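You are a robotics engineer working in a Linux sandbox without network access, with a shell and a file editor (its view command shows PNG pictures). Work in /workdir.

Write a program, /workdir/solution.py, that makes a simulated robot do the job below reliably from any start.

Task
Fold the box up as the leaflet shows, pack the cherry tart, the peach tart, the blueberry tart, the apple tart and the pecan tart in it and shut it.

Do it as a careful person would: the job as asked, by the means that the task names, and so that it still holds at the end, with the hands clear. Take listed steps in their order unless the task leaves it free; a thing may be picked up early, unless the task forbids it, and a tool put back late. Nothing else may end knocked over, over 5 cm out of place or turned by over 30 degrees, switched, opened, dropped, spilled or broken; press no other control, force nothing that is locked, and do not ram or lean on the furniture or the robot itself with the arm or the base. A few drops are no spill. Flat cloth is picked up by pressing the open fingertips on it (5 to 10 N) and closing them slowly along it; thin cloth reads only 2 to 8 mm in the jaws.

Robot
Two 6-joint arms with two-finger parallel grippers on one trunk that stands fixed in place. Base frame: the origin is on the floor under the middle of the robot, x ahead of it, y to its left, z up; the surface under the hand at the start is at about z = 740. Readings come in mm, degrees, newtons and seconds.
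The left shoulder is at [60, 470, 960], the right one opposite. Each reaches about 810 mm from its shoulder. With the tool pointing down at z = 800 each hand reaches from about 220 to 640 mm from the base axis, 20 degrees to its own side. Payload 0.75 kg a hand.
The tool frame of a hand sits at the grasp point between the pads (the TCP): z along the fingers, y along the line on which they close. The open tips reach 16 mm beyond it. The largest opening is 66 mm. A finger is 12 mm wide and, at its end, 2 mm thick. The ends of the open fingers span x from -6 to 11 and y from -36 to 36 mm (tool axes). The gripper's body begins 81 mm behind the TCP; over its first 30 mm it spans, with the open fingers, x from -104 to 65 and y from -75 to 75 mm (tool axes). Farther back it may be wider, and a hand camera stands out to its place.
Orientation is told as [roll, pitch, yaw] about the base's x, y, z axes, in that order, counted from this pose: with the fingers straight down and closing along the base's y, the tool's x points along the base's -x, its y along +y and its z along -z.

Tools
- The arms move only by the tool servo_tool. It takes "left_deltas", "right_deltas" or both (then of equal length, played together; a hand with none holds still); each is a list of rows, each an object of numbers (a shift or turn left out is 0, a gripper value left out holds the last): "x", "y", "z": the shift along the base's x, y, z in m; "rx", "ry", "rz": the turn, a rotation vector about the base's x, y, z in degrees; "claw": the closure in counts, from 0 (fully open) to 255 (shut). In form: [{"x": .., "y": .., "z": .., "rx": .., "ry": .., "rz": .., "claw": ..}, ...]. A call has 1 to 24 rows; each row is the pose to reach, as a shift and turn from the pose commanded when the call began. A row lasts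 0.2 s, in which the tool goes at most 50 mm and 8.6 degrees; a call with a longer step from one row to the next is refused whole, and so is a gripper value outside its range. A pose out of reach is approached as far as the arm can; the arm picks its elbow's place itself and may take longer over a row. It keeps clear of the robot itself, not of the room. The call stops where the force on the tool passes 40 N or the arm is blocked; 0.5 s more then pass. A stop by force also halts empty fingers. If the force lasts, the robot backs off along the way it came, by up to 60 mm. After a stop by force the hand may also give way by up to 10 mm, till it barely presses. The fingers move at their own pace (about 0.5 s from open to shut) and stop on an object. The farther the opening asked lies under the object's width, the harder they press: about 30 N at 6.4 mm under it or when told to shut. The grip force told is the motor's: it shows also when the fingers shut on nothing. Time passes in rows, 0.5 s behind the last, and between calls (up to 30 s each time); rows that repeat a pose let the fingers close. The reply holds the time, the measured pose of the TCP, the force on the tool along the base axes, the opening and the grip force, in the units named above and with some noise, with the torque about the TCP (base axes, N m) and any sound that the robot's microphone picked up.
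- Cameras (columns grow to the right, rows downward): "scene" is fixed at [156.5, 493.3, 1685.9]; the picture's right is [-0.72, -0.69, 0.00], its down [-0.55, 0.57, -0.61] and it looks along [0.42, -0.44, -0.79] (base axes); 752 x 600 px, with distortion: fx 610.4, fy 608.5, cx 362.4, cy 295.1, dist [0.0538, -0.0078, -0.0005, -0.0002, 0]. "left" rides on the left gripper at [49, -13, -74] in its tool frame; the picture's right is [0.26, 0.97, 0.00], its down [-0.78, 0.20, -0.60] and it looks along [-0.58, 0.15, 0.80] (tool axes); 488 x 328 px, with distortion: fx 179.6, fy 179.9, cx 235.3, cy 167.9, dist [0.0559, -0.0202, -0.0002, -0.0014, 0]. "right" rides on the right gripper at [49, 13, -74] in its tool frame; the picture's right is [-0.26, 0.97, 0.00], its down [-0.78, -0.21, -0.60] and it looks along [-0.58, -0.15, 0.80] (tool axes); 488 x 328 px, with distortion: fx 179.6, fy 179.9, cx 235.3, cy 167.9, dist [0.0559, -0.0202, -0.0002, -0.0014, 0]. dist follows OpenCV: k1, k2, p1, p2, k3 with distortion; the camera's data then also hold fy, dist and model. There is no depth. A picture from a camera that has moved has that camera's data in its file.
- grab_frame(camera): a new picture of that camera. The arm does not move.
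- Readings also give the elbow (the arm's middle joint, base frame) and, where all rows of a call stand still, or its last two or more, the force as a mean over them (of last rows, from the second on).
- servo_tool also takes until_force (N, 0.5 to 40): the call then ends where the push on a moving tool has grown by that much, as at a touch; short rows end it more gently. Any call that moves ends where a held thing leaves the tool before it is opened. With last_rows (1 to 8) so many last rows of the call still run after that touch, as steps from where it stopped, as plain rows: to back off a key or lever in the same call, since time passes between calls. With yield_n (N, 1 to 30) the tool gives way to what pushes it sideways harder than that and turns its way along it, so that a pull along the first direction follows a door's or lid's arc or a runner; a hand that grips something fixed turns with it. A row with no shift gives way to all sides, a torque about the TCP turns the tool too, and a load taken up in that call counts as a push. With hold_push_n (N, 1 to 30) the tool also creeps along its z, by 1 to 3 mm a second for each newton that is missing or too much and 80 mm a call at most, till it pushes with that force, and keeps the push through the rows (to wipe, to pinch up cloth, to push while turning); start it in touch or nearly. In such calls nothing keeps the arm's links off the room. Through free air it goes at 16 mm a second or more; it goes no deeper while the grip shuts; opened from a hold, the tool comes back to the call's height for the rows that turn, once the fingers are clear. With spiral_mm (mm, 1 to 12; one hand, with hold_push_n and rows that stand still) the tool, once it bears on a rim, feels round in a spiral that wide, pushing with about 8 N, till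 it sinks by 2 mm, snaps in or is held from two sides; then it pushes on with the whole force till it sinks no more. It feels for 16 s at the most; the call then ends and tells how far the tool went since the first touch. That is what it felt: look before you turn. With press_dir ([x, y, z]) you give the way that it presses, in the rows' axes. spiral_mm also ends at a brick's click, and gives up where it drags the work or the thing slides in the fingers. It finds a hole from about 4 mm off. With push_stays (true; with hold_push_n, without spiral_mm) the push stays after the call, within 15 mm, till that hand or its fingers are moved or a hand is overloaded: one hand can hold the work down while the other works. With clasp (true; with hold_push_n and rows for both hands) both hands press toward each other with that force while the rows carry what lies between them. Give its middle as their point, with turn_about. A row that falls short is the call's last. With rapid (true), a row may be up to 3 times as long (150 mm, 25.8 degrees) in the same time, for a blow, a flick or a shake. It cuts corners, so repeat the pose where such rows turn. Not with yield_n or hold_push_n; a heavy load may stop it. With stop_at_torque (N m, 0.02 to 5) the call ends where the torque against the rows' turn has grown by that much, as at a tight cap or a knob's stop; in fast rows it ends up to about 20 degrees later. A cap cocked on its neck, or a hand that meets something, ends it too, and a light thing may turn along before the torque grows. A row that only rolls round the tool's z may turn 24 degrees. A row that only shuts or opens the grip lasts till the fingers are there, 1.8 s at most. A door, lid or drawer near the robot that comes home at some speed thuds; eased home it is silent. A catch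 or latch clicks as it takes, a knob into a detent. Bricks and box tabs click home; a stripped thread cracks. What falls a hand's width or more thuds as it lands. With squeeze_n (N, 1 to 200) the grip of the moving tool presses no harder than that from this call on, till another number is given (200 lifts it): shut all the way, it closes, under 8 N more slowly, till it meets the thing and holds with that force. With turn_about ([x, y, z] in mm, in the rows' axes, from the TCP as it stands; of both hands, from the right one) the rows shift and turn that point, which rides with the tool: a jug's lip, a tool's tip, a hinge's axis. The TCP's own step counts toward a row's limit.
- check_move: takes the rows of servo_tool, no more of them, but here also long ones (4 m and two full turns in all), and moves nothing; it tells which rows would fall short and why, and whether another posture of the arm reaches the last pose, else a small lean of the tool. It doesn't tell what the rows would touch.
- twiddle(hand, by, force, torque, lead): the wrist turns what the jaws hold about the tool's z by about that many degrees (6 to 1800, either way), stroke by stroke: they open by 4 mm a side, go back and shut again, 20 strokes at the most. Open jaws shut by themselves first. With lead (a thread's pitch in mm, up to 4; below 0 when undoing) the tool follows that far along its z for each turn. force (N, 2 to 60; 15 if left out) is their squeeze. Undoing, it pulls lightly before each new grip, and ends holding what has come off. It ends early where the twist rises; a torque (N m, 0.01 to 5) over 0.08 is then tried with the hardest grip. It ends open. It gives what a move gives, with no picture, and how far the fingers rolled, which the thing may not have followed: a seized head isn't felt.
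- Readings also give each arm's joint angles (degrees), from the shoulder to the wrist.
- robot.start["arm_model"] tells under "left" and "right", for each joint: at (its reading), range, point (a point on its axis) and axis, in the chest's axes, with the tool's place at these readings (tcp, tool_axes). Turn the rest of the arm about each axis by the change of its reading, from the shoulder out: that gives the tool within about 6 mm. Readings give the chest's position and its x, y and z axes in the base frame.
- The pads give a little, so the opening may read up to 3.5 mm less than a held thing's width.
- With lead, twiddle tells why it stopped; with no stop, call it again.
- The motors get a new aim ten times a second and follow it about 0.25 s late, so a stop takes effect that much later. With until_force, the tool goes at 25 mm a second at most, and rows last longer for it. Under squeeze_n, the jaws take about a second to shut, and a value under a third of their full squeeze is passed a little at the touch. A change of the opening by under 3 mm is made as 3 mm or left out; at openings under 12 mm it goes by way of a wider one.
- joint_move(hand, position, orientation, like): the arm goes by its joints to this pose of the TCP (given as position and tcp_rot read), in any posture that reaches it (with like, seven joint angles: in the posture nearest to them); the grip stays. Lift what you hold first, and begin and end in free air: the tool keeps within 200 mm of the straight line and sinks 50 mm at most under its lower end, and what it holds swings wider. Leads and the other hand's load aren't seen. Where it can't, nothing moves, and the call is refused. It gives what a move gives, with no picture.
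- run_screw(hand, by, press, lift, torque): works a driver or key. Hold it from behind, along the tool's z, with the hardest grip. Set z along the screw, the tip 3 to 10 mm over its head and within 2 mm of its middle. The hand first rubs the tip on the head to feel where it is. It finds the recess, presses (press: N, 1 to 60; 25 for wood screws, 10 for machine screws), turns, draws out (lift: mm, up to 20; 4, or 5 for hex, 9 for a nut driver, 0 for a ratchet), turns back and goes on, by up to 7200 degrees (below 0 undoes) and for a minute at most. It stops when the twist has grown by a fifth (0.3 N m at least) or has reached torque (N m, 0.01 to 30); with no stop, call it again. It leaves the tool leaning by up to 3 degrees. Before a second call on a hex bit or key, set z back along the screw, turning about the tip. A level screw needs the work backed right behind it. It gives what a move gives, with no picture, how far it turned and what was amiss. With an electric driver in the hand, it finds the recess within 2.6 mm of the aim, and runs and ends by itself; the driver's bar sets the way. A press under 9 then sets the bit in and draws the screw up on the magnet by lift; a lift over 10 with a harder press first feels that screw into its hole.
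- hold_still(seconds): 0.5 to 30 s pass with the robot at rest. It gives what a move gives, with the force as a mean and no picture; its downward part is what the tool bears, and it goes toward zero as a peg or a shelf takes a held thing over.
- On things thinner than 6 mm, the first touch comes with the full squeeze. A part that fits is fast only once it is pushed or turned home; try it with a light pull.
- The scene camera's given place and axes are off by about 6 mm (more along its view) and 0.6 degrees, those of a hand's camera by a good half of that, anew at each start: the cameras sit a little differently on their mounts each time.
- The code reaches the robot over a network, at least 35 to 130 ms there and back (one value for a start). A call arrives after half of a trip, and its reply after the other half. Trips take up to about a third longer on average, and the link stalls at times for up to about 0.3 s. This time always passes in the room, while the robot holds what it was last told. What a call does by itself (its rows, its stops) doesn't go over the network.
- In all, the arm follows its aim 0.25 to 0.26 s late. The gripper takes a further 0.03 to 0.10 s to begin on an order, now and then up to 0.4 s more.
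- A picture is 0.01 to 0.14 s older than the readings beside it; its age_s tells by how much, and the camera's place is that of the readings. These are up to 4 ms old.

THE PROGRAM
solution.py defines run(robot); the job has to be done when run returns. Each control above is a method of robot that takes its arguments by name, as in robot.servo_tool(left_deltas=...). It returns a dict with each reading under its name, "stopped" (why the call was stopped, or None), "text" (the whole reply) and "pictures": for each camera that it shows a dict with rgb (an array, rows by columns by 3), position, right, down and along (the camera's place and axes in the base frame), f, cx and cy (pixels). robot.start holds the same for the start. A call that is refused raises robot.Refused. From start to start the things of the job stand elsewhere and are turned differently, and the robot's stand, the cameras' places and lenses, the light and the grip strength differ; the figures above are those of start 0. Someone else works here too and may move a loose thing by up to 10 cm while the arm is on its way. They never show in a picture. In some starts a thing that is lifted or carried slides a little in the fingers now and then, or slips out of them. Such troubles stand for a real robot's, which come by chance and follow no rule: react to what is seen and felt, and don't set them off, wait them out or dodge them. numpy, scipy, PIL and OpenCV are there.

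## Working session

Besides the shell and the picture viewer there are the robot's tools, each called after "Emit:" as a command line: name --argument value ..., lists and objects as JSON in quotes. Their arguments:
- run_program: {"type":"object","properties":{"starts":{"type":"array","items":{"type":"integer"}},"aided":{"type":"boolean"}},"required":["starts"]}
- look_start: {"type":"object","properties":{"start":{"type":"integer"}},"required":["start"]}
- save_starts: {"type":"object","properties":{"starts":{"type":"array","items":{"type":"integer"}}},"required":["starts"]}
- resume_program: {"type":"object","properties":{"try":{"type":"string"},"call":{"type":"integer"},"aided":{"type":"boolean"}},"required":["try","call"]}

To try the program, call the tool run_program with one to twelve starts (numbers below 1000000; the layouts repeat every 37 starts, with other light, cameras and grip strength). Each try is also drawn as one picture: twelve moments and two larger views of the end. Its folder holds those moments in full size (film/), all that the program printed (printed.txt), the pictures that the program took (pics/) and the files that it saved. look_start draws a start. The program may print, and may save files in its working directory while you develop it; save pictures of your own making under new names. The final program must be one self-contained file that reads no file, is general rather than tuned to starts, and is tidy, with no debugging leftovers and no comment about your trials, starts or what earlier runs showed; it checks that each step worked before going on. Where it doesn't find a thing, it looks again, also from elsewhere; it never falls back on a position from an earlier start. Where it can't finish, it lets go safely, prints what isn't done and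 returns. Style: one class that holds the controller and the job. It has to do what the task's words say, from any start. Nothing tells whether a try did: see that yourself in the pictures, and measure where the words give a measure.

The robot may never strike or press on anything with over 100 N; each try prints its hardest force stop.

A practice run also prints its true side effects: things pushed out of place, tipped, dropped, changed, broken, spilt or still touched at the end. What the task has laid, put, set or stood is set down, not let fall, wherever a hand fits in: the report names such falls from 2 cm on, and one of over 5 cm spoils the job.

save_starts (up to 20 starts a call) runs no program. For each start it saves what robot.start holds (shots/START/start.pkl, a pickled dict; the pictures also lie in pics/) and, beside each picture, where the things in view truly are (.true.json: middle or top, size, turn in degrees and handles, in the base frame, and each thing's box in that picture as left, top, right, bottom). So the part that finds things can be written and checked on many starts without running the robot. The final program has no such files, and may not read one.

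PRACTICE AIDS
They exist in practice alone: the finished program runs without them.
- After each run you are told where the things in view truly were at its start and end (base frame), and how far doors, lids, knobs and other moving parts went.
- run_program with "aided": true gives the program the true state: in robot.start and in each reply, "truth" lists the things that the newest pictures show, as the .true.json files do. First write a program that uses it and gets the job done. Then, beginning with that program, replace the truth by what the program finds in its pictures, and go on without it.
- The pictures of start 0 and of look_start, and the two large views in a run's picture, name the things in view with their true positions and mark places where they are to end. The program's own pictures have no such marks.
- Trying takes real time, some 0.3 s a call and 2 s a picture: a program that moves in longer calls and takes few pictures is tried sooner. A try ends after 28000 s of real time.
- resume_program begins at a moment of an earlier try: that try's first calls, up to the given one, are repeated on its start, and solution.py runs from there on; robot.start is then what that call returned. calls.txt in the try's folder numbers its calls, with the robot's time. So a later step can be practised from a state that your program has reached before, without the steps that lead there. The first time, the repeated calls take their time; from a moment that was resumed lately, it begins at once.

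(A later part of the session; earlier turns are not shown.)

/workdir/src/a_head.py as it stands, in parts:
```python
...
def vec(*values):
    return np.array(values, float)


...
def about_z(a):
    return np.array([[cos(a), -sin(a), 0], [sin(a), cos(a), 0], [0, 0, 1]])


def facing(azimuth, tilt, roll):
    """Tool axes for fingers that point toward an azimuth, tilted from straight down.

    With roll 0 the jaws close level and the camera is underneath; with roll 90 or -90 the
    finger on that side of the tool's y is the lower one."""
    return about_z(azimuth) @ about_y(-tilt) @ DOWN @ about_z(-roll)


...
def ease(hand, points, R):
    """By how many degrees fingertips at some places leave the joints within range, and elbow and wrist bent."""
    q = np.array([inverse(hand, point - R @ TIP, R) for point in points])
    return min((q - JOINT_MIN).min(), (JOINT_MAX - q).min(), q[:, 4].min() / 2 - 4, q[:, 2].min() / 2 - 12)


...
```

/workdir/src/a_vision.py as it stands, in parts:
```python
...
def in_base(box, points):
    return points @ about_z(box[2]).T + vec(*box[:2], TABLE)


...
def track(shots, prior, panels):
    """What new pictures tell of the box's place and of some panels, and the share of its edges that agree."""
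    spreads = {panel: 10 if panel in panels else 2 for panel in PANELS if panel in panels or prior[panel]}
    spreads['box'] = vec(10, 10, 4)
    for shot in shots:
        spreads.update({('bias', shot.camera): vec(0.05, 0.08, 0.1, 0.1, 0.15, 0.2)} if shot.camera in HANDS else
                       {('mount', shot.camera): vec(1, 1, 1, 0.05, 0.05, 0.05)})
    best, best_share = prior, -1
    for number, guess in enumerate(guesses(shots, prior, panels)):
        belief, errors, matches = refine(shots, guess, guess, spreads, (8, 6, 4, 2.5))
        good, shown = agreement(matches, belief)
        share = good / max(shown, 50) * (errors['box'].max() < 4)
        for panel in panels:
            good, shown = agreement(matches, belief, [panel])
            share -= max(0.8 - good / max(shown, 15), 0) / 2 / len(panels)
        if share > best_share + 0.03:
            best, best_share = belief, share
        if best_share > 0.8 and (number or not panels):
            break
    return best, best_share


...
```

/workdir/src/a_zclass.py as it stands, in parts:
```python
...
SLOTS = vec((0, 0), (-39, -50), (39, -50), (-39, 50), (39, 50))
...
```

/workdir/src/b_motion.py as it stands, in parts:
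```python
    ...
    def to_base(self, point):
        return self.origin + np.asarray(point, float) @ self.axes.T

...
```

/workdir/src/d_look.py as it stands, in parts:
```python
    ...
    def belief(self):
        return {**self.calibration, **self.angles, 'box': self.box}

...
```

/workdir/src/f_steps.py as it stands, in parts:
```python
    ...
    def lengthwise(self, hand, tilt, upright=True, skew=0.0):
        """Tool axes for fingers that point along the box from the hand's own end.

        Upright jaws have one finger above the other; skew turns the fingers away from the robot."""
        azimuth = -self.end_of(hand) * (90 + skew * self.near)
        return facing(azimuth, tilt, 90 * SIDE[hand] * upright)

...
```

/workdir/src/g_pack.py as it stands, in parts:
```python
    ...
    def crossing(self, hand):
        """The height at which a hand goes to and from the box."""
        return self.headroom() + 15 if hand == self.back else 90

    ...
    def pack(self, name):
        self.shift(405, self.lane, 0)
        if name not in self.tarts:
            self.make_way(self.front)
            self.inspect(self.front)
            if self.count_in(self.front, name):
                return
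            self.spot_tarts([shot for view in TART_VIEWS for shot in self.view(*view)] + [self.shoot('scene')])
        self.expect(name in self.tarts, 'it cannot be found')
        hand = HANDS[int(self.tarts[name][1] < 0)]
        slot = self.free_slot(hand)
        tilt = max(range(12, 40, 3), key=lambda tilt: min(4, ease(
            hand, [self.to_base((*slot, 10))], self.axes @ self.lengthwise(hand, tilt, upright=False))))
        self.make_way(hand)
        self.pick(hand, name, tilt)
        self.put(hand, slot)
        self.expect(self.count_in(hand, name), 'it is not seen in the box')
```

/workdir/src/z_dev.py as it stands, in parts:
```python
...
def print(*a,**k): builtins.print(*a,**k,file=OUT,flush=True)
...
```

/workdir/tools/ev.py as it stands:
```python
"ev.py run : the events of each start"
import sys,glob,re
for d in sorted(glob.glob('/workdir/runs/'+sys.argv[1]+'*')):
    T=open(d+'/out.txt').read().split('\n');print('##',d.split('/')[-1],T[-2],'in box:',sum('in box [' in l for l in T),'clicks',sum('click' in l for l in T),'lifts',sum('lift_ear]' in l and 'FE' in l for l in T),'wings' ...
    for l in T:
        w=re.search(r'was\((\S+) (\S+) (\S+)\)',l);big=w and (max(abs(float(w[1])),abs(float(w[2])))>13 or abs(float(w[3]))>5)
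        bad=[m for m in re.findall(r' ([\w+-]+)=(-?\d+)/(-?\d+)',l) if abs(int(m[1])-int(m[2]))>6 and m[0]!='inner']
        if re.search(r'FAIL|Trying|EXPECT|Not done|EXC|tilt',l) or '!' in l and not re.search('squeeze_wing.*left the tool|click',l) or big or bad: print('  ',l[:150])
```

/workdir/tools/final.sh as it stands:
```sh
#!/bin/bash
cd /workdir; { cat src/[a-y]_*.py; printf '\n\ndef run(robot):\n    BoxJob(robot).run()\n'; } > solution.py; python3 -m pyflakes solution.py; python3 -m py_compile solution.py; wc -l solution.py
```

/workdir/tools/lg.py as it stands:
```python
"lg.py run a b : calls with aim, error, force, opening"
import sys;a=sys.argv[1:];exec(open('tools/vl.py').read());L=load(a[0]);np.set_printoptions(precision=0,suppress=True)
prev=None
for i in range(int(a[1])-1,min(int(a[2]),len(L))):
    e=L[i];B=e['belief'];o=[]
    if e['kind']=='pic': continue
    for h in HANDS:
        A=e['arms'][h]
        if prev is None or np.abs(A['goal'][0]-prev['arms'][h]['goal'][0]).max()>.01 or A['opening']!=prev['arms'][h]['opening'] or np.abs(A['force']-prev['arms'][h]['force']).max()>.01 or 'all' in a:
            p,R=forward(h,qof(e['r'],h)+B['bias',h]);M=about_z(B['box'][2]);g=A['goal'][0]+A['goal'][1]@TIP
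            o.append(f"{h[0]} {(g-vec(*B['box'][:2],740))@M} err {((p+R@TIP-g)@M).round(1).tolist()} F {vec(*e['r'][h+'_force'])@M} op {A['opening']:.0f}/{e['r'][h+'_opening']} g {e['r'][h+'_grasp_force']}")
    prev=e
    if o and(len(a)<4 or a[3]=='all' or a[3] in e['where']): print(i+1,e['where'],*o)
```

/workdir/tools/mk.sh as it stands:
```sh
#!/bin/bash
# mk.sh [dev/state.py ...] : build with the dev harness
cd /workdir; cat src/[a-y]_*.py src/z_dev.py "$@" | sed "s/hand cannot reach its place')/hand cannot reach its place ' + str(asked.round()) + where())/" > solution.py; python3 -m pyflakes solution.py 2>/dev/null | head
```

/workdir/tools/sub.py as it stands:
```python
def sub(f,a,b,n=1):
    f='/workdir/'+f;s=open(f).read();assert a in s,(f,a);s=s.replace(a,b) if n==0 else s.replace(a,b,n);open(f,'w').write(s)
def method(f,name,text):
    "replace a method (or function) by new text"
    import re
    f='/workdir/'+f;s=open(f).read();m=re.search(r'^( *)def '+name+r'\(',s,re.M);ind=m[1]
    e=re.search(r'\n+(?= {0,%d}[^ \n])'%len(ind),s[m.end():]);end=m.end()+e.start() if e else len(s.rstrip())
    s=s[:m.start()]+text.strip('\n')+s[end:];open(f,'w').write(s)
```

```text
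truly, at the start (base frame, mm): box middle [389.0, 61.0, 741.0], turned -174.0 degrees; cherry tart middle [336.0, -574.0, 760.0], turned -61.0 degrees; box inside top [389.0, 59.0, 743.0], turned -174.0 degrees; peach tart middle [417.0, -535.0, 760.0], turned -21.0 degrees; blueberry tart middle [494.0, -488.0, 760.0], turned 19.0 degrees; apple tart middle [534.0, 333.0, 760.0], turned 38.0 degrees; pecan tart middle [626.0, 350.0, 760.0], turned 78.0 degrees; box right side middle [274.0, 48.0, 741.0], turned to 0.0 degrees (shut 90.0, open 0.0); box front wall middle [375.0, 181.0, 741.0], turned to -0.0 degrees (shut 90.0, open 0.0); box right front ear middle [260.0, 170.0, 741.0], turned to -0.0 degrees (shut 90.0, open 0.0); box wall top middle [372.0, 208.0, 741.0], turned to -0.0 degrees (shut 90.0, open 0.0); box back wall middle [403.0, -59.0, 741.0], turned to -0.0 degrees (shut 90.0, open 0.0); box left side middle [504.0, 74.0, 741.0], turned to 0.0 degrees (shut 90.0, open 0.0); box inner wall middle [369.0, 235.0, 741.0], turned to 0.0 degrees (shut 90.0, open 0.0); box right back ear middle [288.0, -71.0, 741.0], turned to 0.0 degrees (shut 90.0, open 0.0); box left front ear middle [490.0, 196.0, 741.0], turned to -0.0 degrees (shut 90.0, open 0.0)
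truly, at the end (base frame, mm): box inside top [407.0, 21.0, 743.0], turned 180.0 degrees; box wall top middle [407.0, 116.0, 790.0], turned to 85.5 degrees (shut 90.0, open 0.0); box front wall middle [407.0, 120.0, 766.0], turned to 89.4 degrees (shut 90.0, open 0.0); cooling board middle [580.0, 342.0, 745.0], turned -82.0 degrees; box inner wall middle [407.0, 113.0, 766.0], turned to 93.7 degrees (shut 90.0, open 0.0); box lid flap middle [407.0, 108.0, 769.0], turned to 86.7 degrees (shut 90.0, open 0.0); cooling board middle [416.0, -532.0, 745.0], turned -61.0 degrees; box back wall middle [406.0, -75.0, 766.0], turned to 87.4 degrees (shut 90.0, open 0.0); box lid middle [407.0, 16.0, 789.0], turned to 92.9 degrees (shut 90.0, open 0.0); box right lid wing middle [321.0, 19.0, 770.0], turned to 94.5 degrees (shut 90.0, open 0.0); box right side middle [316.0, 23.0, 766.0], turned to 90.2 degrees (shut 90.0, open 0.0); box left side middle [499.0, 22.0, 766.0], turned to 89.9 degrees (shut 90.0, open 0.0)
truly, parts that move: box right side turns from 90 (shut) to 0 (open) degrees: 0 at the start, 0 to 151.9 on the way, 90.2 at the end; box front wall turns from 90 (shut) to 0 (open) degrees: -0 at the start, -2.1 to 90.5 on the way, 89.4 at the end; box right front ear turns from 90 (shut) to 0 (open) degrees: -0 at the start, -49.8 to 148 on the way, 89.6 at the end; box wall top turns from 90 (shut) to 0 (open) degrees: -0 at the start, -0 to 97.2 on the way, 85.5 at the end; box back wall turns from 90 (shut) to 0 (open) degrees: -0 at the start, -0.2 to 90.5 on the way, 87.4 at the end; box left side turns from 90 (shut) to 0 (open) degrees: 0 at the start, 0 to 154.4 on the way, 89.9 at the end; box inner wall turns from 90 (shut) to 0 (open) degrees: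 0 at the start, 0 to 109.4 on the way, 93.7 at the end; box right back ear turns from 90 (shut) to 0 (open) degrees: 0 at the start, -49.4 to 148.4 on the way, 89.4 at the end

start 28: the program ran to its end; ended at 1183 s after 674 calls; force stops 0; side effects: none; picture: runs/067_start28/film.png
truly, at the start (base frame, mm): box middle [450.0, 56.0, 741.0], turned 178.0 degrees; cherry tart middle [619.0, -432.0, 760.0], turned 89.0 degrees; box inside top [450.0, 54.0, 743.0], turned 178.0 degrees; peach tart middle [529.0, -426.0, 760.0], turned 129.0 degrees; blueberry tart middle [439.0, -429.0, 760.0], turned 169.0 degrees; apple tart middle [552.0, 434.0, 760.0], turned -179.0 degrees; pecan tart middle [468.0, 476.0, 760.0], turned -139.0 degrees; box right side middle [334.0, 59.0, 741.0], turned to 0.0 degrees (shut 90.0, open 0.0); box right front ear middle [338.0, 181.0, 741.0], turned to -0.0 degrees (shut 90.0, open 0.0); box front wall middle [453.0, 177.0, 741.0], turned to -0.0 degrees (shut 90.0, open 0.0); box right back ear middle [331.0, -61.0, 741.0], turned to 0.0 degrees (shut 90.0, open 0.0); box wall top middle [454.0, 204.0, 741.0], turned to -0.0 degrees (shut 90.0, open 0.0); box right lid wing middle [337.0, -181.0, 741.0], turned to 0.0 degrees (shut 90.0, open 0.0); box inner wall middle [455.0, 231.0, 741.0], turned to 0.0 degrees (shut 90.0, open 0.0); box back wall middle [446.0, -65.0, 741.0], turned to -0.0 degrees (shut 90.0, open 0.0); box lid middle [443.0, -180.0, 741.0], turned to 0.0 degrees (shut 90.0, open 0.0)
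truly, at the end (base frame, mm): box inside top [400.0, 19.0, 743.0], turned 179.0 degrees; box wall top middle [402.0, 114.0, 790.0], turned to 85.0 degrees (shut 90.0, open 0.0); cooling board middle [529.0, -429.0, 745.0], turned 89.0 degrees; cooling board middle [510.0, 455.0, 745.0], turned 61.0 degrees; box front wall middle [402.0, 117.0, 766.0], turned to 89.4 degrees (shut 90.0, open 0.0); box inner wall middle [402.0, 110.0, 766.0], turned to 94.1 degrees (shut 90.0, open 0.0); box lid flap middle [402.0, 106.0, 770.0], turned to 87.0 degrees (shut 90.0, open 0.0); box back wall middle [399.0, -77.0, 766.0], turned to 87.4 degrees (shut 90.0, open 0.0); box lid middle [400.0, 13.0, 789.0], turned to 92.6 degrees (shut 90.0, open 0.0); box right lid wing middle [313.0, 18.0, 771.0], turned to 88.4 degrees (shut 90.0, open 0.0); box right side middle [309.0, 22.0, 766.0], turned to 89.2 degrees (shut 90.0, open 0.0); box left side middle [492.0, 19.0, 766.0], turned to 90.1 degrees (shut 90.0, open 0.0)
truly, parts that move: box right side turns from 90 (shut) to 0 (open) degrees: 0 at the start, 0 to 149.3 on the way, 89.2 at the end; box right front ear turns from 90 (shut) to 0 (open) degrees: -0 at the start, -40.2 to 144.9 on the way, 89.6 at the end; box front wall turns from 90 (shut) to 0 (open) degrees: -0 at the start, -2.9 to 90.5 on the way, 89.4 at the end; box right back ear turns from 90 (shut) to 0 (open) degrees: 0 at the start, -39.4 to 149.2 on the way, 89.5 at the end; box wall top turns from 90 (shut) to 0 (open) degrees: -0 at the start, -0 to 97.6 on the way, 85 at the end; box right lid wing turns from 90 (shut) to 0 (open) degrees: 0 at the start, 0 to 161.8 on the way, 88.4 at the end; box inner wall turns from 90 (shut) to 0 (open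) degrees: 0 at the start, 0 to 109.6 on the way, 94.1 at the end; box back wall turns from 90 (shut) to 0 (open) degrees: -0 at the start, -0.1 to 90.5 on the way, 87.4 at the end
```

```bash
cd /workdir; cp -r src old/src3; python3 tools/ev.py 067 | cut -c1-170
```

```text
## 067_start10 time 1150.6 calls 695 in box: 5 clicks 1 lifts 2 wings 94 91 slides 3
   [70 l inspect] 0.97  was(16 -3 17) true(-2 -1 -0)
   [92 l inspect] 0.98  was(18 -1 10) true(-2 0 -0)
   [114 l inspect] 0.98  was(14 -2 7) true(-2 0 -0)
## 067_start11 time 1140.0 calls 669 in box: 5 clicks 1 lifts 2 wings 94 91 slides 3
## 067_start12 time 1194.5 calls 677 in box: 5 clicks 1 lifts 2 wings 87 91 slides 3
   [69 l inspect] 0.93  was(5 -14 3) true(3 4 -0)
   [307 r fold_ear] 0.61 FAIL was(0 0 0) true(1 3 -0) BE-=87/88
      !355 lock_front:1217 stopped in row 10 (left hand): the held thing left the tool; the comma
## 067_start14 time 1145.1 calls 648 in box: 5 clicks 1 lifts 2 wings 94 85 91 slides 3
   [286 r fold_ear] 0.61 FAIL was(0 0 0) true(-3 4 -0) BE-=87/89
      !334 lock_front:1217 stopped in row 10 (left hand): the held thing left the tool; the comma
## 067_start18 time 1168.4 calls 681 in box: 5 clicks 1 lifts 2 wings 93 91 slides 3
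   [68 l inspect] 0.96  was(30 -3 13) true(-6 1 0)
   [90 l inspect] 0.96  was(18 1 8) true(-6 1 -0)
   [112 l inspect] 0.96  was(13 -1 6) true(-6 2 0)
   [258 l overfold_side] 0.82  was(4 -2 2) true(-5 2 0) S+=88/88 FE+=-23/-8 BE+=-17/-18
   [271 r slide_blank] 0.98  was(0 -0 0) true(-5 1 0) FE+=-23/-8
   [283 l inspect] 0.94  was(1 2 0) true(-5 2 0) FE+=-23/-8
   [304 l fold_ear] 0.86  was(1 -0 0) true(-5 1 0) FE+=-22/-8
## 067_start19 time 1222.5 calls 665 in box: 5 clicks 1 lifts 2 wings 95 86 90 slides 3
   [69 l inspect] 0.98  was(15 4 0) true(-5 3 -0)
## 067_start20 time 1252.5 calls 723 in box: 5 clicks 1 lifts 2 wings 95 91 slides 3
   [69 l inspect] 0.87  was(18 10 19) true(-4 -0 -0)
   [91 l inspect] 0.85  was(19 -0 11) true(-4 0 -0)
   [113 l inspect] 0.85  was(13 -2 6) true(-4 0 -0)
   [354 r fold_ear] 0.61 FAIL was(0 0 0) true(-2 -1 -0) BE-=87/86
   [411 l inspect] 0.72  was(0 1 0) true(-4 -1 -0) front=140/90 inner=102/100
      !587 hover:1394 right hand out of reach, approached as far as the arm can: row 7 (row 7: the arm is stretched; short by 12.0 m
   Trying to pack the peach tart: the right hand was stopped.
## 067_start21 time 1183.8 calls 702 in box: 5 clicks 1 lifts 2 wings 96 91 slides 3
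   [70 l inspect] 0.98  was(26 4 1) true(6 0 0)
      !148 overfold_side:1129 stopped in row 5 (right hand): the force on the tool passed its limit 
   Trying to raise a side: the left hand was stopped.
   [159 l inspect] 0.77  was(-41 -10 -7) true(6 -0 0) S-=61/61 FE-=11/10 BE-=63/0
   [162 l slide_blank] 0.93  was(0 1 0) true(7 0 0) BE-=63/0
   [168 r slide_blank] 0.92  was(-1 -2 0) true(6 -1 0) BE-=63/0
   [180 l inspect] 0.94  was(-6 -2 -2) true(7 0 0) BE-=63/0
   [184 r hold] 0.95  was(-1 -1 0) true(6 -1 0) BE-=63/0
   [190 l overfold_side] 0.95  was(1 1 0) true(7 -0 0) BE-=63/0
## 067_start24 time 1156.5 calls 632 in box: 5 clicks 1 lifts 2 wings 97 89 slides 3
   [285 r fold_ear] 0.61 FAIL was(0 0 0) true(-0 5 -0) BE-=87/89
## 067_start25 time 1189.1 calls 678 in box: 5 clicks 1 lifts 2 wings 95 86 96 slides 3
   [68 l inspect] 0.97  was(1 11 15) true(-3 2 -0)
   [90 l inspect] 0.97  was(9 -0 6) true(-3 3 -0)
## 067_start26 time 1062.8 calls 629 in box: 5 clicks 1 lifts 2 wings 94 91 slides 3
## 067_start28 time 1183.3 calls 674 in box: 5 clicks 1 lifts 2 wings 87 84 96 slides 3
   [69 l inspect] 0.98  was(15 3 2) true(4 4 -1)
   [240 l overfold_side] 0.84  was(3 -2 2) true(3 5 -1) S+=89/89 FE+=-18/-10 BE+=-19/-20
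   [246 l slide_blank] 0.95  was(-1 -1 -0) true(3 5 -1) FE+=-18/-10
   [253 r slide_blank] 0.94  was(-0 -0 0) true(3 5 -1) FE+=-18/-10
   [265 l inspect] 0.96  was(4 0 -0) true(3 4 -1) FE+=-18/-10
   [270 r hold] 0.92  was(-0 -1 -0) true(3 4 -1) FE+=-18/-10
   [283 l fold_ear] 0.94  was(-1 -1 0) true(3 4 -1) FE-=88/86 FE+=-18/-10
   [286 l fold_ear] 0.89  was(1 -1 0) true(4 4 -1) FE+=-18/-10
```

```bash
cd /workdir; python3 tools/lg.py 067_start21 143 151 all | cut -c1-220; echo; python3 tools/lg.py 067_start20 578 592 | cut -c1-200; grep -n "^==\|\[41[0-9] \|\[42[0-9] " runs/067_start20/out.txt | sed -n 7,18p | cut -c1-140
```

```text
143 overfold_side:1126 l [-111.  -60.    8.] err [1.0, 0.1, -0.7] F [-1.  1.  2.] op 66/66.1 g 0.0 r [ 0. 45.  4.] err [0.1, -1.0, -1.4] F [-2. -2. 17.] op 0/0.0 g 26.0
144 overfold_side:1127 l [-104.  -60.    8.] err [1.8, 3.1, 5.1] F [-10.   5.  -3.] op 66/66.1 g 0.1 r [ 0. 45.  4.] err [0.2, -1.0, -1.4] F [-1. -1. 18.] op 0/0.0 g 25.6
145 overfold_side:1128 l [-72. -60.  40.] err [-19.0, 2.2, -10.6] F [-12.   6.  -4.] op 66/66.1 g 0.1 r [ 0. 45.  4.] err [0.8, -1.3, -1.4] F [-0.  0. 17.] op 0/0.0 g 25.9
146 overfold_side:1128 l [-72. -60.  40.] err [1.8, 1.8, 1.3] F [-11.   5.  -4.] op 66/66.1 g 0.2 r [ 0. 45.  4.] err [1.2, -1.5, -1.4] F [-0. -0. 18.] op 0/0.0 g 25.5
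147 overfold_side:1129 l [-31. -60.  28.] err [-13.2, 1.8, 15.4] F [-11.   3.  -2.] op 66/66.1 g 0.1 r [ 0. 45.  4.] err [1.3, -1.6, -1.1] F [ 3.  4. 22.] op 0/0.0 g 25.5
148 overfold_side:1129 l [-31. -60.  28.] err [-6.8, 1.5, 12.9] F [ 3. -2. -0.] op 66/66.1 g 0.1 r [ 0. 45.  4.] err [2.1, -3.8, 1.3] F [-0. -0. -0.] op 0/0.0 g 0.0
149 overfold_side:1129 l [-37. -59.  40.] err [0.5, 0.1, 0.1] F [-1.  1. -1.] op 66/66.1 g 0.0 r [ 0. 45.  4.] err [2.1, -3.4, 1.1] F [0. 1. 0.] op 0/0.0 g 0.1
150 overfold_side:1129 l [-37. -59.  40.] err [0.5, 0.1, 0.2] F [-2.  1. -0.] op 66/66.1 g 0.0 r [ 3. 41.  5.] err [0.3, 0.6, -0.7] F [ 1.  0. -1.] op 0/0.0 g 0.1
151 overfold_side:1129 l [-37. -59.  40.] err [0.4, 0.2, 0.3] F [-1.  2. -0.] op 66/66.1 g 0.0 r [ 3. 41.  5.] err [1.5, 2.6, -1.9] F [-2. -2.  7.] op 0/0.0 g 0.1

578 put:1424 l [   0. -200.  225.] err [0.4, -1.5, 1.4] F [-2.  1. -1.] op 66/66.0 g 0.1 r [  6.   7. 218.] err [1.2, 0.5, -0.2] F [ 3.  5. -1.] op 0/41.5 g 4.9
579 put:1424 r [-0. -1. 87.] err [1.3, -0.1, 2.9] F [-2. -2.  2.] op 0/41.5 g 5.1
582 put:1427 r [ 0. -1. 12.] err [0.3, 2.3, -2.5] F [3. 2. 2.] op 0/41.5 g 4.3
583 release:842 r [0. 2. 9.] err [0.8, 1.1, -0.2] F [ -9. -11.  -2.] op 58/58.5 g 0.1
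585 put:1429 r [ 0. -1. 87.] err [-0.6, -1.0, -0.7] F [ 2.  1. -4.] op 58/58.5 g 0.0
587 hover:1394 r [  0.  -1. 226.] err [6.8, 6.5, -13.4] F [ 0. -0. -3.] op 58/58.5 g 0.0
588 hover:1394 r [  7.   6. 213.] err [0.1, -0.2, 1.1] F [ 0. -1. -1.] op 58/58.5 g 0.2
589 release:842 l [   3. -204.  227.] err [0.3, -1.1, 2.9] F [ 4. -1. -2.] op 66/66.0 g 0.0
591 release:842 r [  7.   6. 214.] err [1.5, 0.9, -17.0] F [ 3.  4. -3.] op 66/66.0 g 0.0
47:== 6 turn an ear in call 359 t 557 box [395.  88. 181.] lane 90
50:== 7 lock the front wall call 369 t 581 box [395.  88. 181.] lane 90
54:[411 l inspect] 0.72  was(0 1 0) true(-4 -1 -0) front=140/90 inner=102/100
55:[421 l inspect] 0.83  was(-0 -1 0) true(-5 -1 -0) front=88/89 inner=101/90
56:== 8 fold a wing of the lid call 422 t 675 box [395.  80. 179.] lane 90
57:[428 l slide_tray] 0.81  was(2 -1 -0) true(-3 -2 -0)
63:== 9 fold a wing of the lid call 486 t 812 box [398.  89. 189.] lane 90
70:== 10 fold the lid's flap call 535 t 928 box [362.  -3. 178.] lane 90
73:== 11 pack the cherry tart call 549 t 963 box [362.  -3. 178.] lane 35
78:== 12 pack the peach tart call 586 t 1021 box [410.  31. 180.] lane 35
86:== 13 pack the blueberry tart call 632 t 1090 box [410.  34. 180.] lane 35
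89:== 14 pack the apple tart call 651 t 1122 box [410.  33. 180.] lane 35
```

```bash
cd /workdir; cat > /tmp/t.py <<'EOF'
import glob
for f in sorted(glob.glob('src/a_[hvw]*.py')): exec(open(f).read())
for bx,by in ((405,20),(412,35),(415,75),(400,-10)):
  for hand,end in (('right',1),('left',-1)):
    o=[]
    for slot in SLOTS:
        R=lambda t: about_z(180)@facing(-end*90,t,0)
        P=lambda z: in_base(vec(bx,by,180),vec(*slot,z))
        top=226 if end==1 else 90
        t1=max(range(12,40,3),key=lambda t:min(4,ease(hand,[P(10)],R(t))));t2=max(range(12,40,3),key=lambda t:min(4,ease(hand,[P(10),P(top)],R(t))))
        o.append(f'{t1}/{t2}({ease(hand,[P(10),P(top)],R(t1)):.0f},{ease(hand,[P(10),P(top)],R(t2)):.0f})')
    print(bx,by,hand,*o)
EOF
python3 /tmp/t.py
```

```text
Traceback (most recent call last):
  File "/tmp/t.py", line 6, in <module>
    for slot in SLOTS:
                ^^^^^
NameError: name 'SLOTS' is not defined
```

```bash
cd /workdir; sed -i "s#^for bx,by#SLOTS = vec((0, 0), (-39, -50), (39, -50), (-39, 50), (39, 50))\nfor bx,by#" /tmp/t.py; python3 /tmp/t.py
```

```text
405 20 right 12/18(-6,8) 30/36(-6,5) 12/21(-6,5) 12/12(5,5) 12/12(19,19)
405 20 left 12/12(19,19) 12/12(21,21) 12/12(17,17) 15/15(4,4) 12/12(16,16)
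412 35 right 12/21(-6,5) 39/39(1,1) 18/27(-6,6) 12/18(-6,6) 12/12(16,16)
412 35 left 12/12(21,21) 12/12(22,22) 12/12(17,17) 12/15(4,7) 12/12(18,18)
415 75 right 24/33(-6,7) 12/12(-9,-9) 30/36(-6,4) 18/27(-6,4) 12/12(5,5)
415 75 left 12/12(20,20) 12/12(20,20) 12/12(15,15) 12/12(13,13) 12/12(20,20)
400 -10 right 12/12(10,10) 18/30(-6,8) 12/15(3,8) 12/12(13,13) 12/12(17,17)
400 -10 left 12/12(15,15) 12/12(18,18) 12/12(18,18) 24/24(5,5) 12/12(10,10)
```

```bash
cd /workdir; cat > /tmp/e.py <<'EOF'
exec(open('tools/sub.py').read())
sub('src/g_pack.py',"""        tilt = max(range(12, 40, 3), key=lambda tilt: min(4, ease(
            hand, [self.to_base((*slot, 10))], self.axes @ self.lengthwise(hand, tilt, upright=False))))
""","""        way = self.to_base([(*slot, 10), (*slot, self.crossing(hand))])
        tilt = max(range(12, 40, 3),
                   key=lambda tilt: min(ease(hand, way, self.axes @ self.lengthwise(hand, tilt, upright=False)), 4))
""")
sub('src/a_vision.py',"""        share = good / max(shown, 50) * (errors['box'].max() < 4)
""","""        share = good / max(shown, 50) * (errors['box'].max() < 4 and max(belief['front'], belief['back']) < 105)
""")
EOF
python3 /tmp/e.py; tools/mk.sh; cat tools/all.sh; tools/all.sh 2>&1 | tail -40 | cut -c1-200
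```

```text
#!/bin/bash
cd /workdir; (python3 tools/dry.py "$@" $(seq 0 2 36) > /tmp/d0 & python3 tools/dry.py "$@" $(seq 1 2 36) > /tmp/d1; wait); sort -n /tmp/d0 /tmp/d1 | grep -v '\] $' | cut -c1-220
1 [140, 100] inspect:gap=11 fold_wing:gap=13
8 [140, 105] inspect:gap=11 fold_wing:gap=13
15 [135, 80] inspect:gap=15 fold_wing:gap=17
```

```bash
cd /workdir; tools/mk.sh; python3 -c "print([ (n+37*k, n) for k,n in enumerate([29,31,32,33,34,35,36,2,5,6,22,0],3)])"
```

```text
[(140, 29), (179, 31), (217, 32), (255, 33), (293, 34), (331, 35), (369, 36), (372, 2), (412, 5), (450, 6), (503, 22), (518, 0)]
```

Emit:
run_program --starts '[140,179,217,255,293,331,369,372,412,450,503,518]' --aided false

```text
start 140: the program ran to its end; ended at 1147 s after 653 calls; force stops 0; side effects: none; picture: runs/068_start140/film.png
truly, at the start (base frame, mm): box middle [393.0, 125.0, 741.0], turned 176.0 degrees; cherry tart middle [396.0, -375.0, 760.0], turned -158.0 degrees; box inside top [393.0, 123.0, 743.0], turned 176.0 degrees; peach tart middle [425.0, -460.0, 760.0], turned -118.0 degrees; blueberry tart middle [462.0, -542.0, 760.0], turned -78.0 degrees; apple tart middle [537.0, 389.0, 760.0], turned -2.0 degrees; pecan tart middle [619.0, 342.0, 760.0], turned 38.0 degrees; box lid flap middle [368.0, -221.0, 741.0], turned to 0.0 degrees (shut 90.0, open 0.0); box lid middle [376.0, -111.0, 741.0], turned to 0.0 degrees (shut 90.0, open 0.0); box right lid wing middle [270.0, -106.0, 741.0], turned to 0.0 degrees (shut 90.0, open 0.0); box left lid wing middle [481.0, -122.0, 741.0], turned to 0.0 degrees (shut 90.0, open 0.0); box right side middle [278.0, 134.0, 741.0], turned to 0.0 degrees (shut 90.0, open 0.0); box back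 wall middle [384.0, 5.0, 741.0], turned to -0.0 degrees (shut 90.0, open 0.0); box right back ear middle [269.0, 14.0, 741.0], turned to 0.0 degrees (shut 90.0, open 0.0); box front wall middle [402.0, 245.0, 741.0], turned to -0.0 degrees (shut 90.0, open 0.0); box right front ear middle [287.0, 256.0, 741.0], turned to -0.0 degrees (shut 90.0, open 0.0)
truly, at the end (base frame, mm): box inside top [401.0, 37.0, 743.0], turned -179.0 degrees; cooling board middle [428.0, -459.0, 745.0], turned -158.0 degrees; box wall top middle [400.0, 132.0, 790.0], turned to 85.0 degrees (shut 90.0, open 0.0); box front wall middle [400.0, 136.0, 766.0], turned to 89.4 degrees (shut 90.0, open 0.0); box inner wall middle [400.0, 129.0, 766.0], turned to 94.1 degrees (shut 90.0, open 0.0); box lid flap middle [400.0, 124.0, 763.0], turned to 85.2 degrees (shut 90.0, open 0.0); cooling board middle [578.0, 366.0, 745.0], turned -122.0 degrees; box back wall middle [402.0, -59.0, 766.0], turned to 87.5 degrees (shut 90.0, open 0.0); box lid middle [401.0, 32.0, 786.0], turned to 94.5 degrees (shut 90.0, open 0.0); box right side middle [310.0, 38.0, 766.0], turned to 89.9 degrees (shut 90.0, open 0.0); box right lid wing middle [316.0, 34.0, 767.0], turned to 96.8 degrees (shut 90.0, open 0.0); box left side middle [493.0, 40.0, 766.0], turned to 89.9 degrees (shut 90.0, open 0.0); box left lid wing middle [488.0, 35.0, 767.0], turned to 89.7 degrees (shut 90.0, open 0.0)
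truly, parts that move: box lid flap turns from 90 (shut) to 0 (open) degrees: 0 at the start, -6.3 to 116.9 on the way, 85.2 at the end; box lid turns from 90 (shut) to 0 (open) degrees: 0 at the start, -4.2 to 94.5 on the way, 94.5 at the end; box right lid wing turns from 90 (shut) to 0 (open) degrees: 0 at the start, 0 to 162.1 on the way, 96.8 at the end; box left lid wing turns from 90 (shut) to 0 (open) degrees: 0 at the start, 0 to 158.3 on the way, 89.7 at the end; box right side turns from 90 (shut) to 0 (open) degrees: 0 at the start, 0 to 150.9 on the way, 89.9 at the end; box back wall turns from 90 (shut) to 0 (open) degrees: -0 at the start, -0.5 to 90.5 on the way, 87.5 at the end; box right back ear turns from 90 (shut) to 0 (open) degrees: 0 at the start, -45.7 to 150.5 on the way, 89.4 at the end; box front wall turns from 90 (shut) to 0 (open) degrees: -0 at the start, -2.2 to 90.5 on the way, 89.4 at the end

start 179: the program ran to its end; ended at 1127 s after 673 calls; force stops 0; side effects: none; picture: runs/068_start179/film.png
truly, at the start (base frame, mm): box middle [408.0, 91.0, 741.0], turned 152.0 degrees; cherry tart middle [437.0, -537.0, 760.0], turned -21.0 degrees; box inside top [408.0, 89.0, 743.0], turned 152.0 degrees; peach tart middle [474.0, -454.0, 760.0], turned 19.0 degrees; blueberry tart middle [503.0, -369.0, 760.0], turned 59.0 degrees; pecan tart middle [541.0, 453.0, 760.0], turned 122.0 degrees; box left lid wing middle [389.0, -170.0, 741.0], turned to 0.0 degrees (shut 90.0, open 0.0); box lid middle [298.0, -118.0, 741.0], turned to 0.0 degrees (shut 90.0, open 0.0); box lid flap middle [245.0, -216.0, 741.0], turned to 0.0 degrees (shut 90.0, open 0.0); box right side middle [306.0, 145.0,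 741.0], turned to 0.0 degrees (shut 90.0, open 0.0); box left back ear middle [454.0, -69.0, 741.0], turned to 0.0 degrees (shut 90.0, open 0.0); box back wall middle [352.0, -16.0, 741.0], turned to -0.0 degrees (shut 90.0, open 0.0); box right back ear middle [250.0, 39.0, 741.0], turned to 0.0 degrees (shut 90.0, open 0.0); box right lid wing middle [203.0, -71.0, 741.0], turned to 0.0 degrees (shut 90.0, open 0.0); box front wall middle [465.0, 198.0, 741.0], turned to -0.0 degrees (shut 90.0, open 0.0); box left side middle [511.0, 37.0, 741.0], turned to 0.0 degrees (shut 90.0, open 0.0)
truly, at the end (base frame, mm): box inside top [406.0, 28.0, 743.0], turned -180.0 degrees; cooling board middle [514.0, 414.0, 745.0], turned -38.0 degrees; box wall top middle [406.0, 123.0, 790.0], turned to 88.2 degrees (shut 90.0, open 0.0); cooling board middle [471.0, -453.0, 745.0], turned -21.0 degrees; box front wall middle [406.0, 126.0, 766.0], turned to 89.4 degrees (shut 90.0, open 0.0); box inner wall middle [406.0, 119.0, 766.0], turned to 91.0 degrees (shut 90.0, open 0.0); box lid flap middle [406.0, 115.0, 767.0], turned to 86.2 degrees (shut 90.0, open 0.0); box back wall middle [406.0, -68.0, 766.0], turned to 87.5 degrees (shut 90.0, open 0.0); box lid middle [406.0, 22.0, 788.0], turned to 93.5 degrees (shut 90.0, open 0.0); box right side middle [315.0, 29.0, 766.0], turned to 89.9 degrees (shut 90.0, open 0.0); box right lid wing middle [321.0, 25.0, 769.0], turned to 95.8 degrees (shut 90.0, open 0.0); box left side middle [498.0, 30.0, 766.0], turned to 90.2 degrees (shut 90.0, open 0.0); box left lid wing middle [493.0, 25.0, 769.0], turned to 89.5 degrees (shut 90.0, open 0.0)
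truly, parts that move: box left lid wing turns from 90 (shut) to 0 (open) degrees: 0 at the start, 0 to 153.6 on the way, 89.5 at the end; box lid turns from 90 (shut) to 0 (open) degrees: 0 at the start, -3.3 to 93.5 on the way, 93.5 at the end; box lid flap turns from 90 (shut) to 0 (open) degrees: 0 at the start, -7.2 to 114.2 on the way, 86.2 at the end; box right side turns from 90 (shut) to 0 (open) degrees: 0 at the start, 0 to 150.1 on the way, 89.9 at the end; box left back ear turns from 90 (shut) to 0 (open) degrees: 0 at the start, -47.4 to 148.9 on the way, 89.4 at the end; box back wall turns from 90 (shut) to 0 (open) degrees: -0 at the start, -0.4 to 90.5 on the way, 87.5 at the end; box right back ear turns from 90 (shut) to 0 (open) degrees: 0 at the start, -42.6 to 149.4 on the way, 89.4 at the end; box right lid wing turns from 90 (shut) to 0 (open) degrees: 0 at the start, 0 to 160.9 on the way, 95.8 at the end

start 217: the program ran to its end; ended at 1082 s after 648 calls; force stops 0; side effects: none; picture: runs/068_start217/film.png
truly, at the start (base frame, mm): box middle [330.0, 70.0, 741.0], turned 159.0 degrees; cherry tart middle [516.0, -312.0, 760.0], turned -78.0 degrees; box inside top [329.0, 68.0, 743.0], turned 159.0 degrees; peach tart middle [605.0, -298.0, 760.0], turned -38.0 degrees; blueberry tart middle [692.0, -275.0, 760.0], turned 2.0 degrees; apple tart middle [424.0, 415.0, 760.0], turned -170.0 degrees; pecan tart middle [335.0, 444.0, 760.0], turned -130.0 degrees; box left back ear middle [394.0, -84.0, 741.0], turned to 0.0 degrees (shut 90.0, open 0.0); box left lid wing middle [341.0, -192.0, 741.0], turned to 0.0 degrees (shut 90.0, open 0.0); box front wall middle [374.0, 183.0, 741.0], turned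 to -0.0 degrees (shut 90.0, open 0.0); box back wall middle [286.0, -43.0, 741.0], turned to -0.0 degrees (shut 90.0, open 0.0); box lid middle [244.0, -150.0, 741.0], turned to -0.0 degrees (shut 90.0, open 0.0); box wall top middle [384.0, 208.0, 741.0], turned to -0.0 degrees (shut 90.0, open 0.0); box right side middle [222.0, 112.0, 741.0], turned to 0.0 degrees (shut 90.0, open 0.0); box left side middle [438.0, 28.0, 741.0], turned to 0.0 degrees (shut 90.0, open 0.0); box right front ear middle [267.0, 226.0, 741.0], turned to -0.0 degrees (shut 90.0, open 0.0)
truly, at the end (base frame, mm): box middle [405.0, 77.0, 741.0], turned -180.0 degrees; cherry tart middle [516.0, -312.0, 760.0], turned -78.0 degrees; box inside top [405.0, 76.0, 743.0], turned -180.0 degrees; peach tart middle [605.0, -298.0, 760.0], turned -38.0 degrees; blueberry tart middle [692.0, -275.0, 760.0], turned 2.0 degrees; apple tart middle [424.0, 415.0, 760.0], turned -170.0 degrees; pecan tart middle [335.0, 444.0, 760.0], turned -130.0 degrees; box lid flap middle [406.0, -212.0, 889.0], turned to 55.0 degrees (shut 90.0, open 0.0); box wall top middle [405.0, 171.0, 790.0], turned to 87.9 degrees (shut 90.0, open 0.0); box lid middle [406.0, -135.0, 819.0], turned to -1.3 degrees (shut 90.0, open 0.0); box right lid wing middle [320.0, -128.0, 836.0], turned to 95.1 degrees (shut 90.0, open 0.0); cooling board middle [379.0, 429.0, 745.0], turned 70.0 degrees; box front wall middle [405.0, 174.0, 766.0], turned to 89.4 degrees (shut 90.0, open 0.0); box left lid wing middle [493.0, -128.0, 836.0], turned to 87.8 degrees (shut 90.0, open 0.0); box inner wall middle [405.0, 167.0, 766.0], turned to 91.3 degrees (shut 90.0, open 0.0); cooling board middle [604.0, -295.0, 745.0], turned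 -78.0 degrees
truly, parts that move: box left back ear turns from 90 (shut) to 0 (open) degrees: 0 at the start, -57.3 to 150.4 on the way, 87.5 at the end; box left lid wing turns from 90 (shut) to 0 (open) degrees: 0 at the start, 0 to 157 on the way, 87.8 at the end; box front wall turns from 90 (shut) to 0 (open) degrees: -0 at the start, -1.3 to 90.6 on the way, 89.4 at the end; box back wall turns from 90 (shut) to 0 (open) degrees: -0 at the start, -0.1 to 88.7 on the way, 34.5 at the end; box lid turns from 90 (shut) to 0 (open) degrees: -0 at the start, -4.1 to 4.6 on the way, -1.3 at the end; box wall top turns from 90 (shut) to 0 (open) degrees: -0 at the start, -0.1 to 97.4 on the way, 87.9 at the end; box right side turns from 90 (shut) to 0 (open) degrees: 0 at the start, 0 to 146.7 on the way, 89.8 at the end; box left side turns from 90 (shut) to 0 (open) degrees: 0 at the start, 0 to 154.3 on the way, 90.1 at the end

start 255: the program ran to its end; ended at 1452 s after 818 calls; force stops 3, the hardest at 40 N; side effects: none; picture: runs/068_start255/film.png
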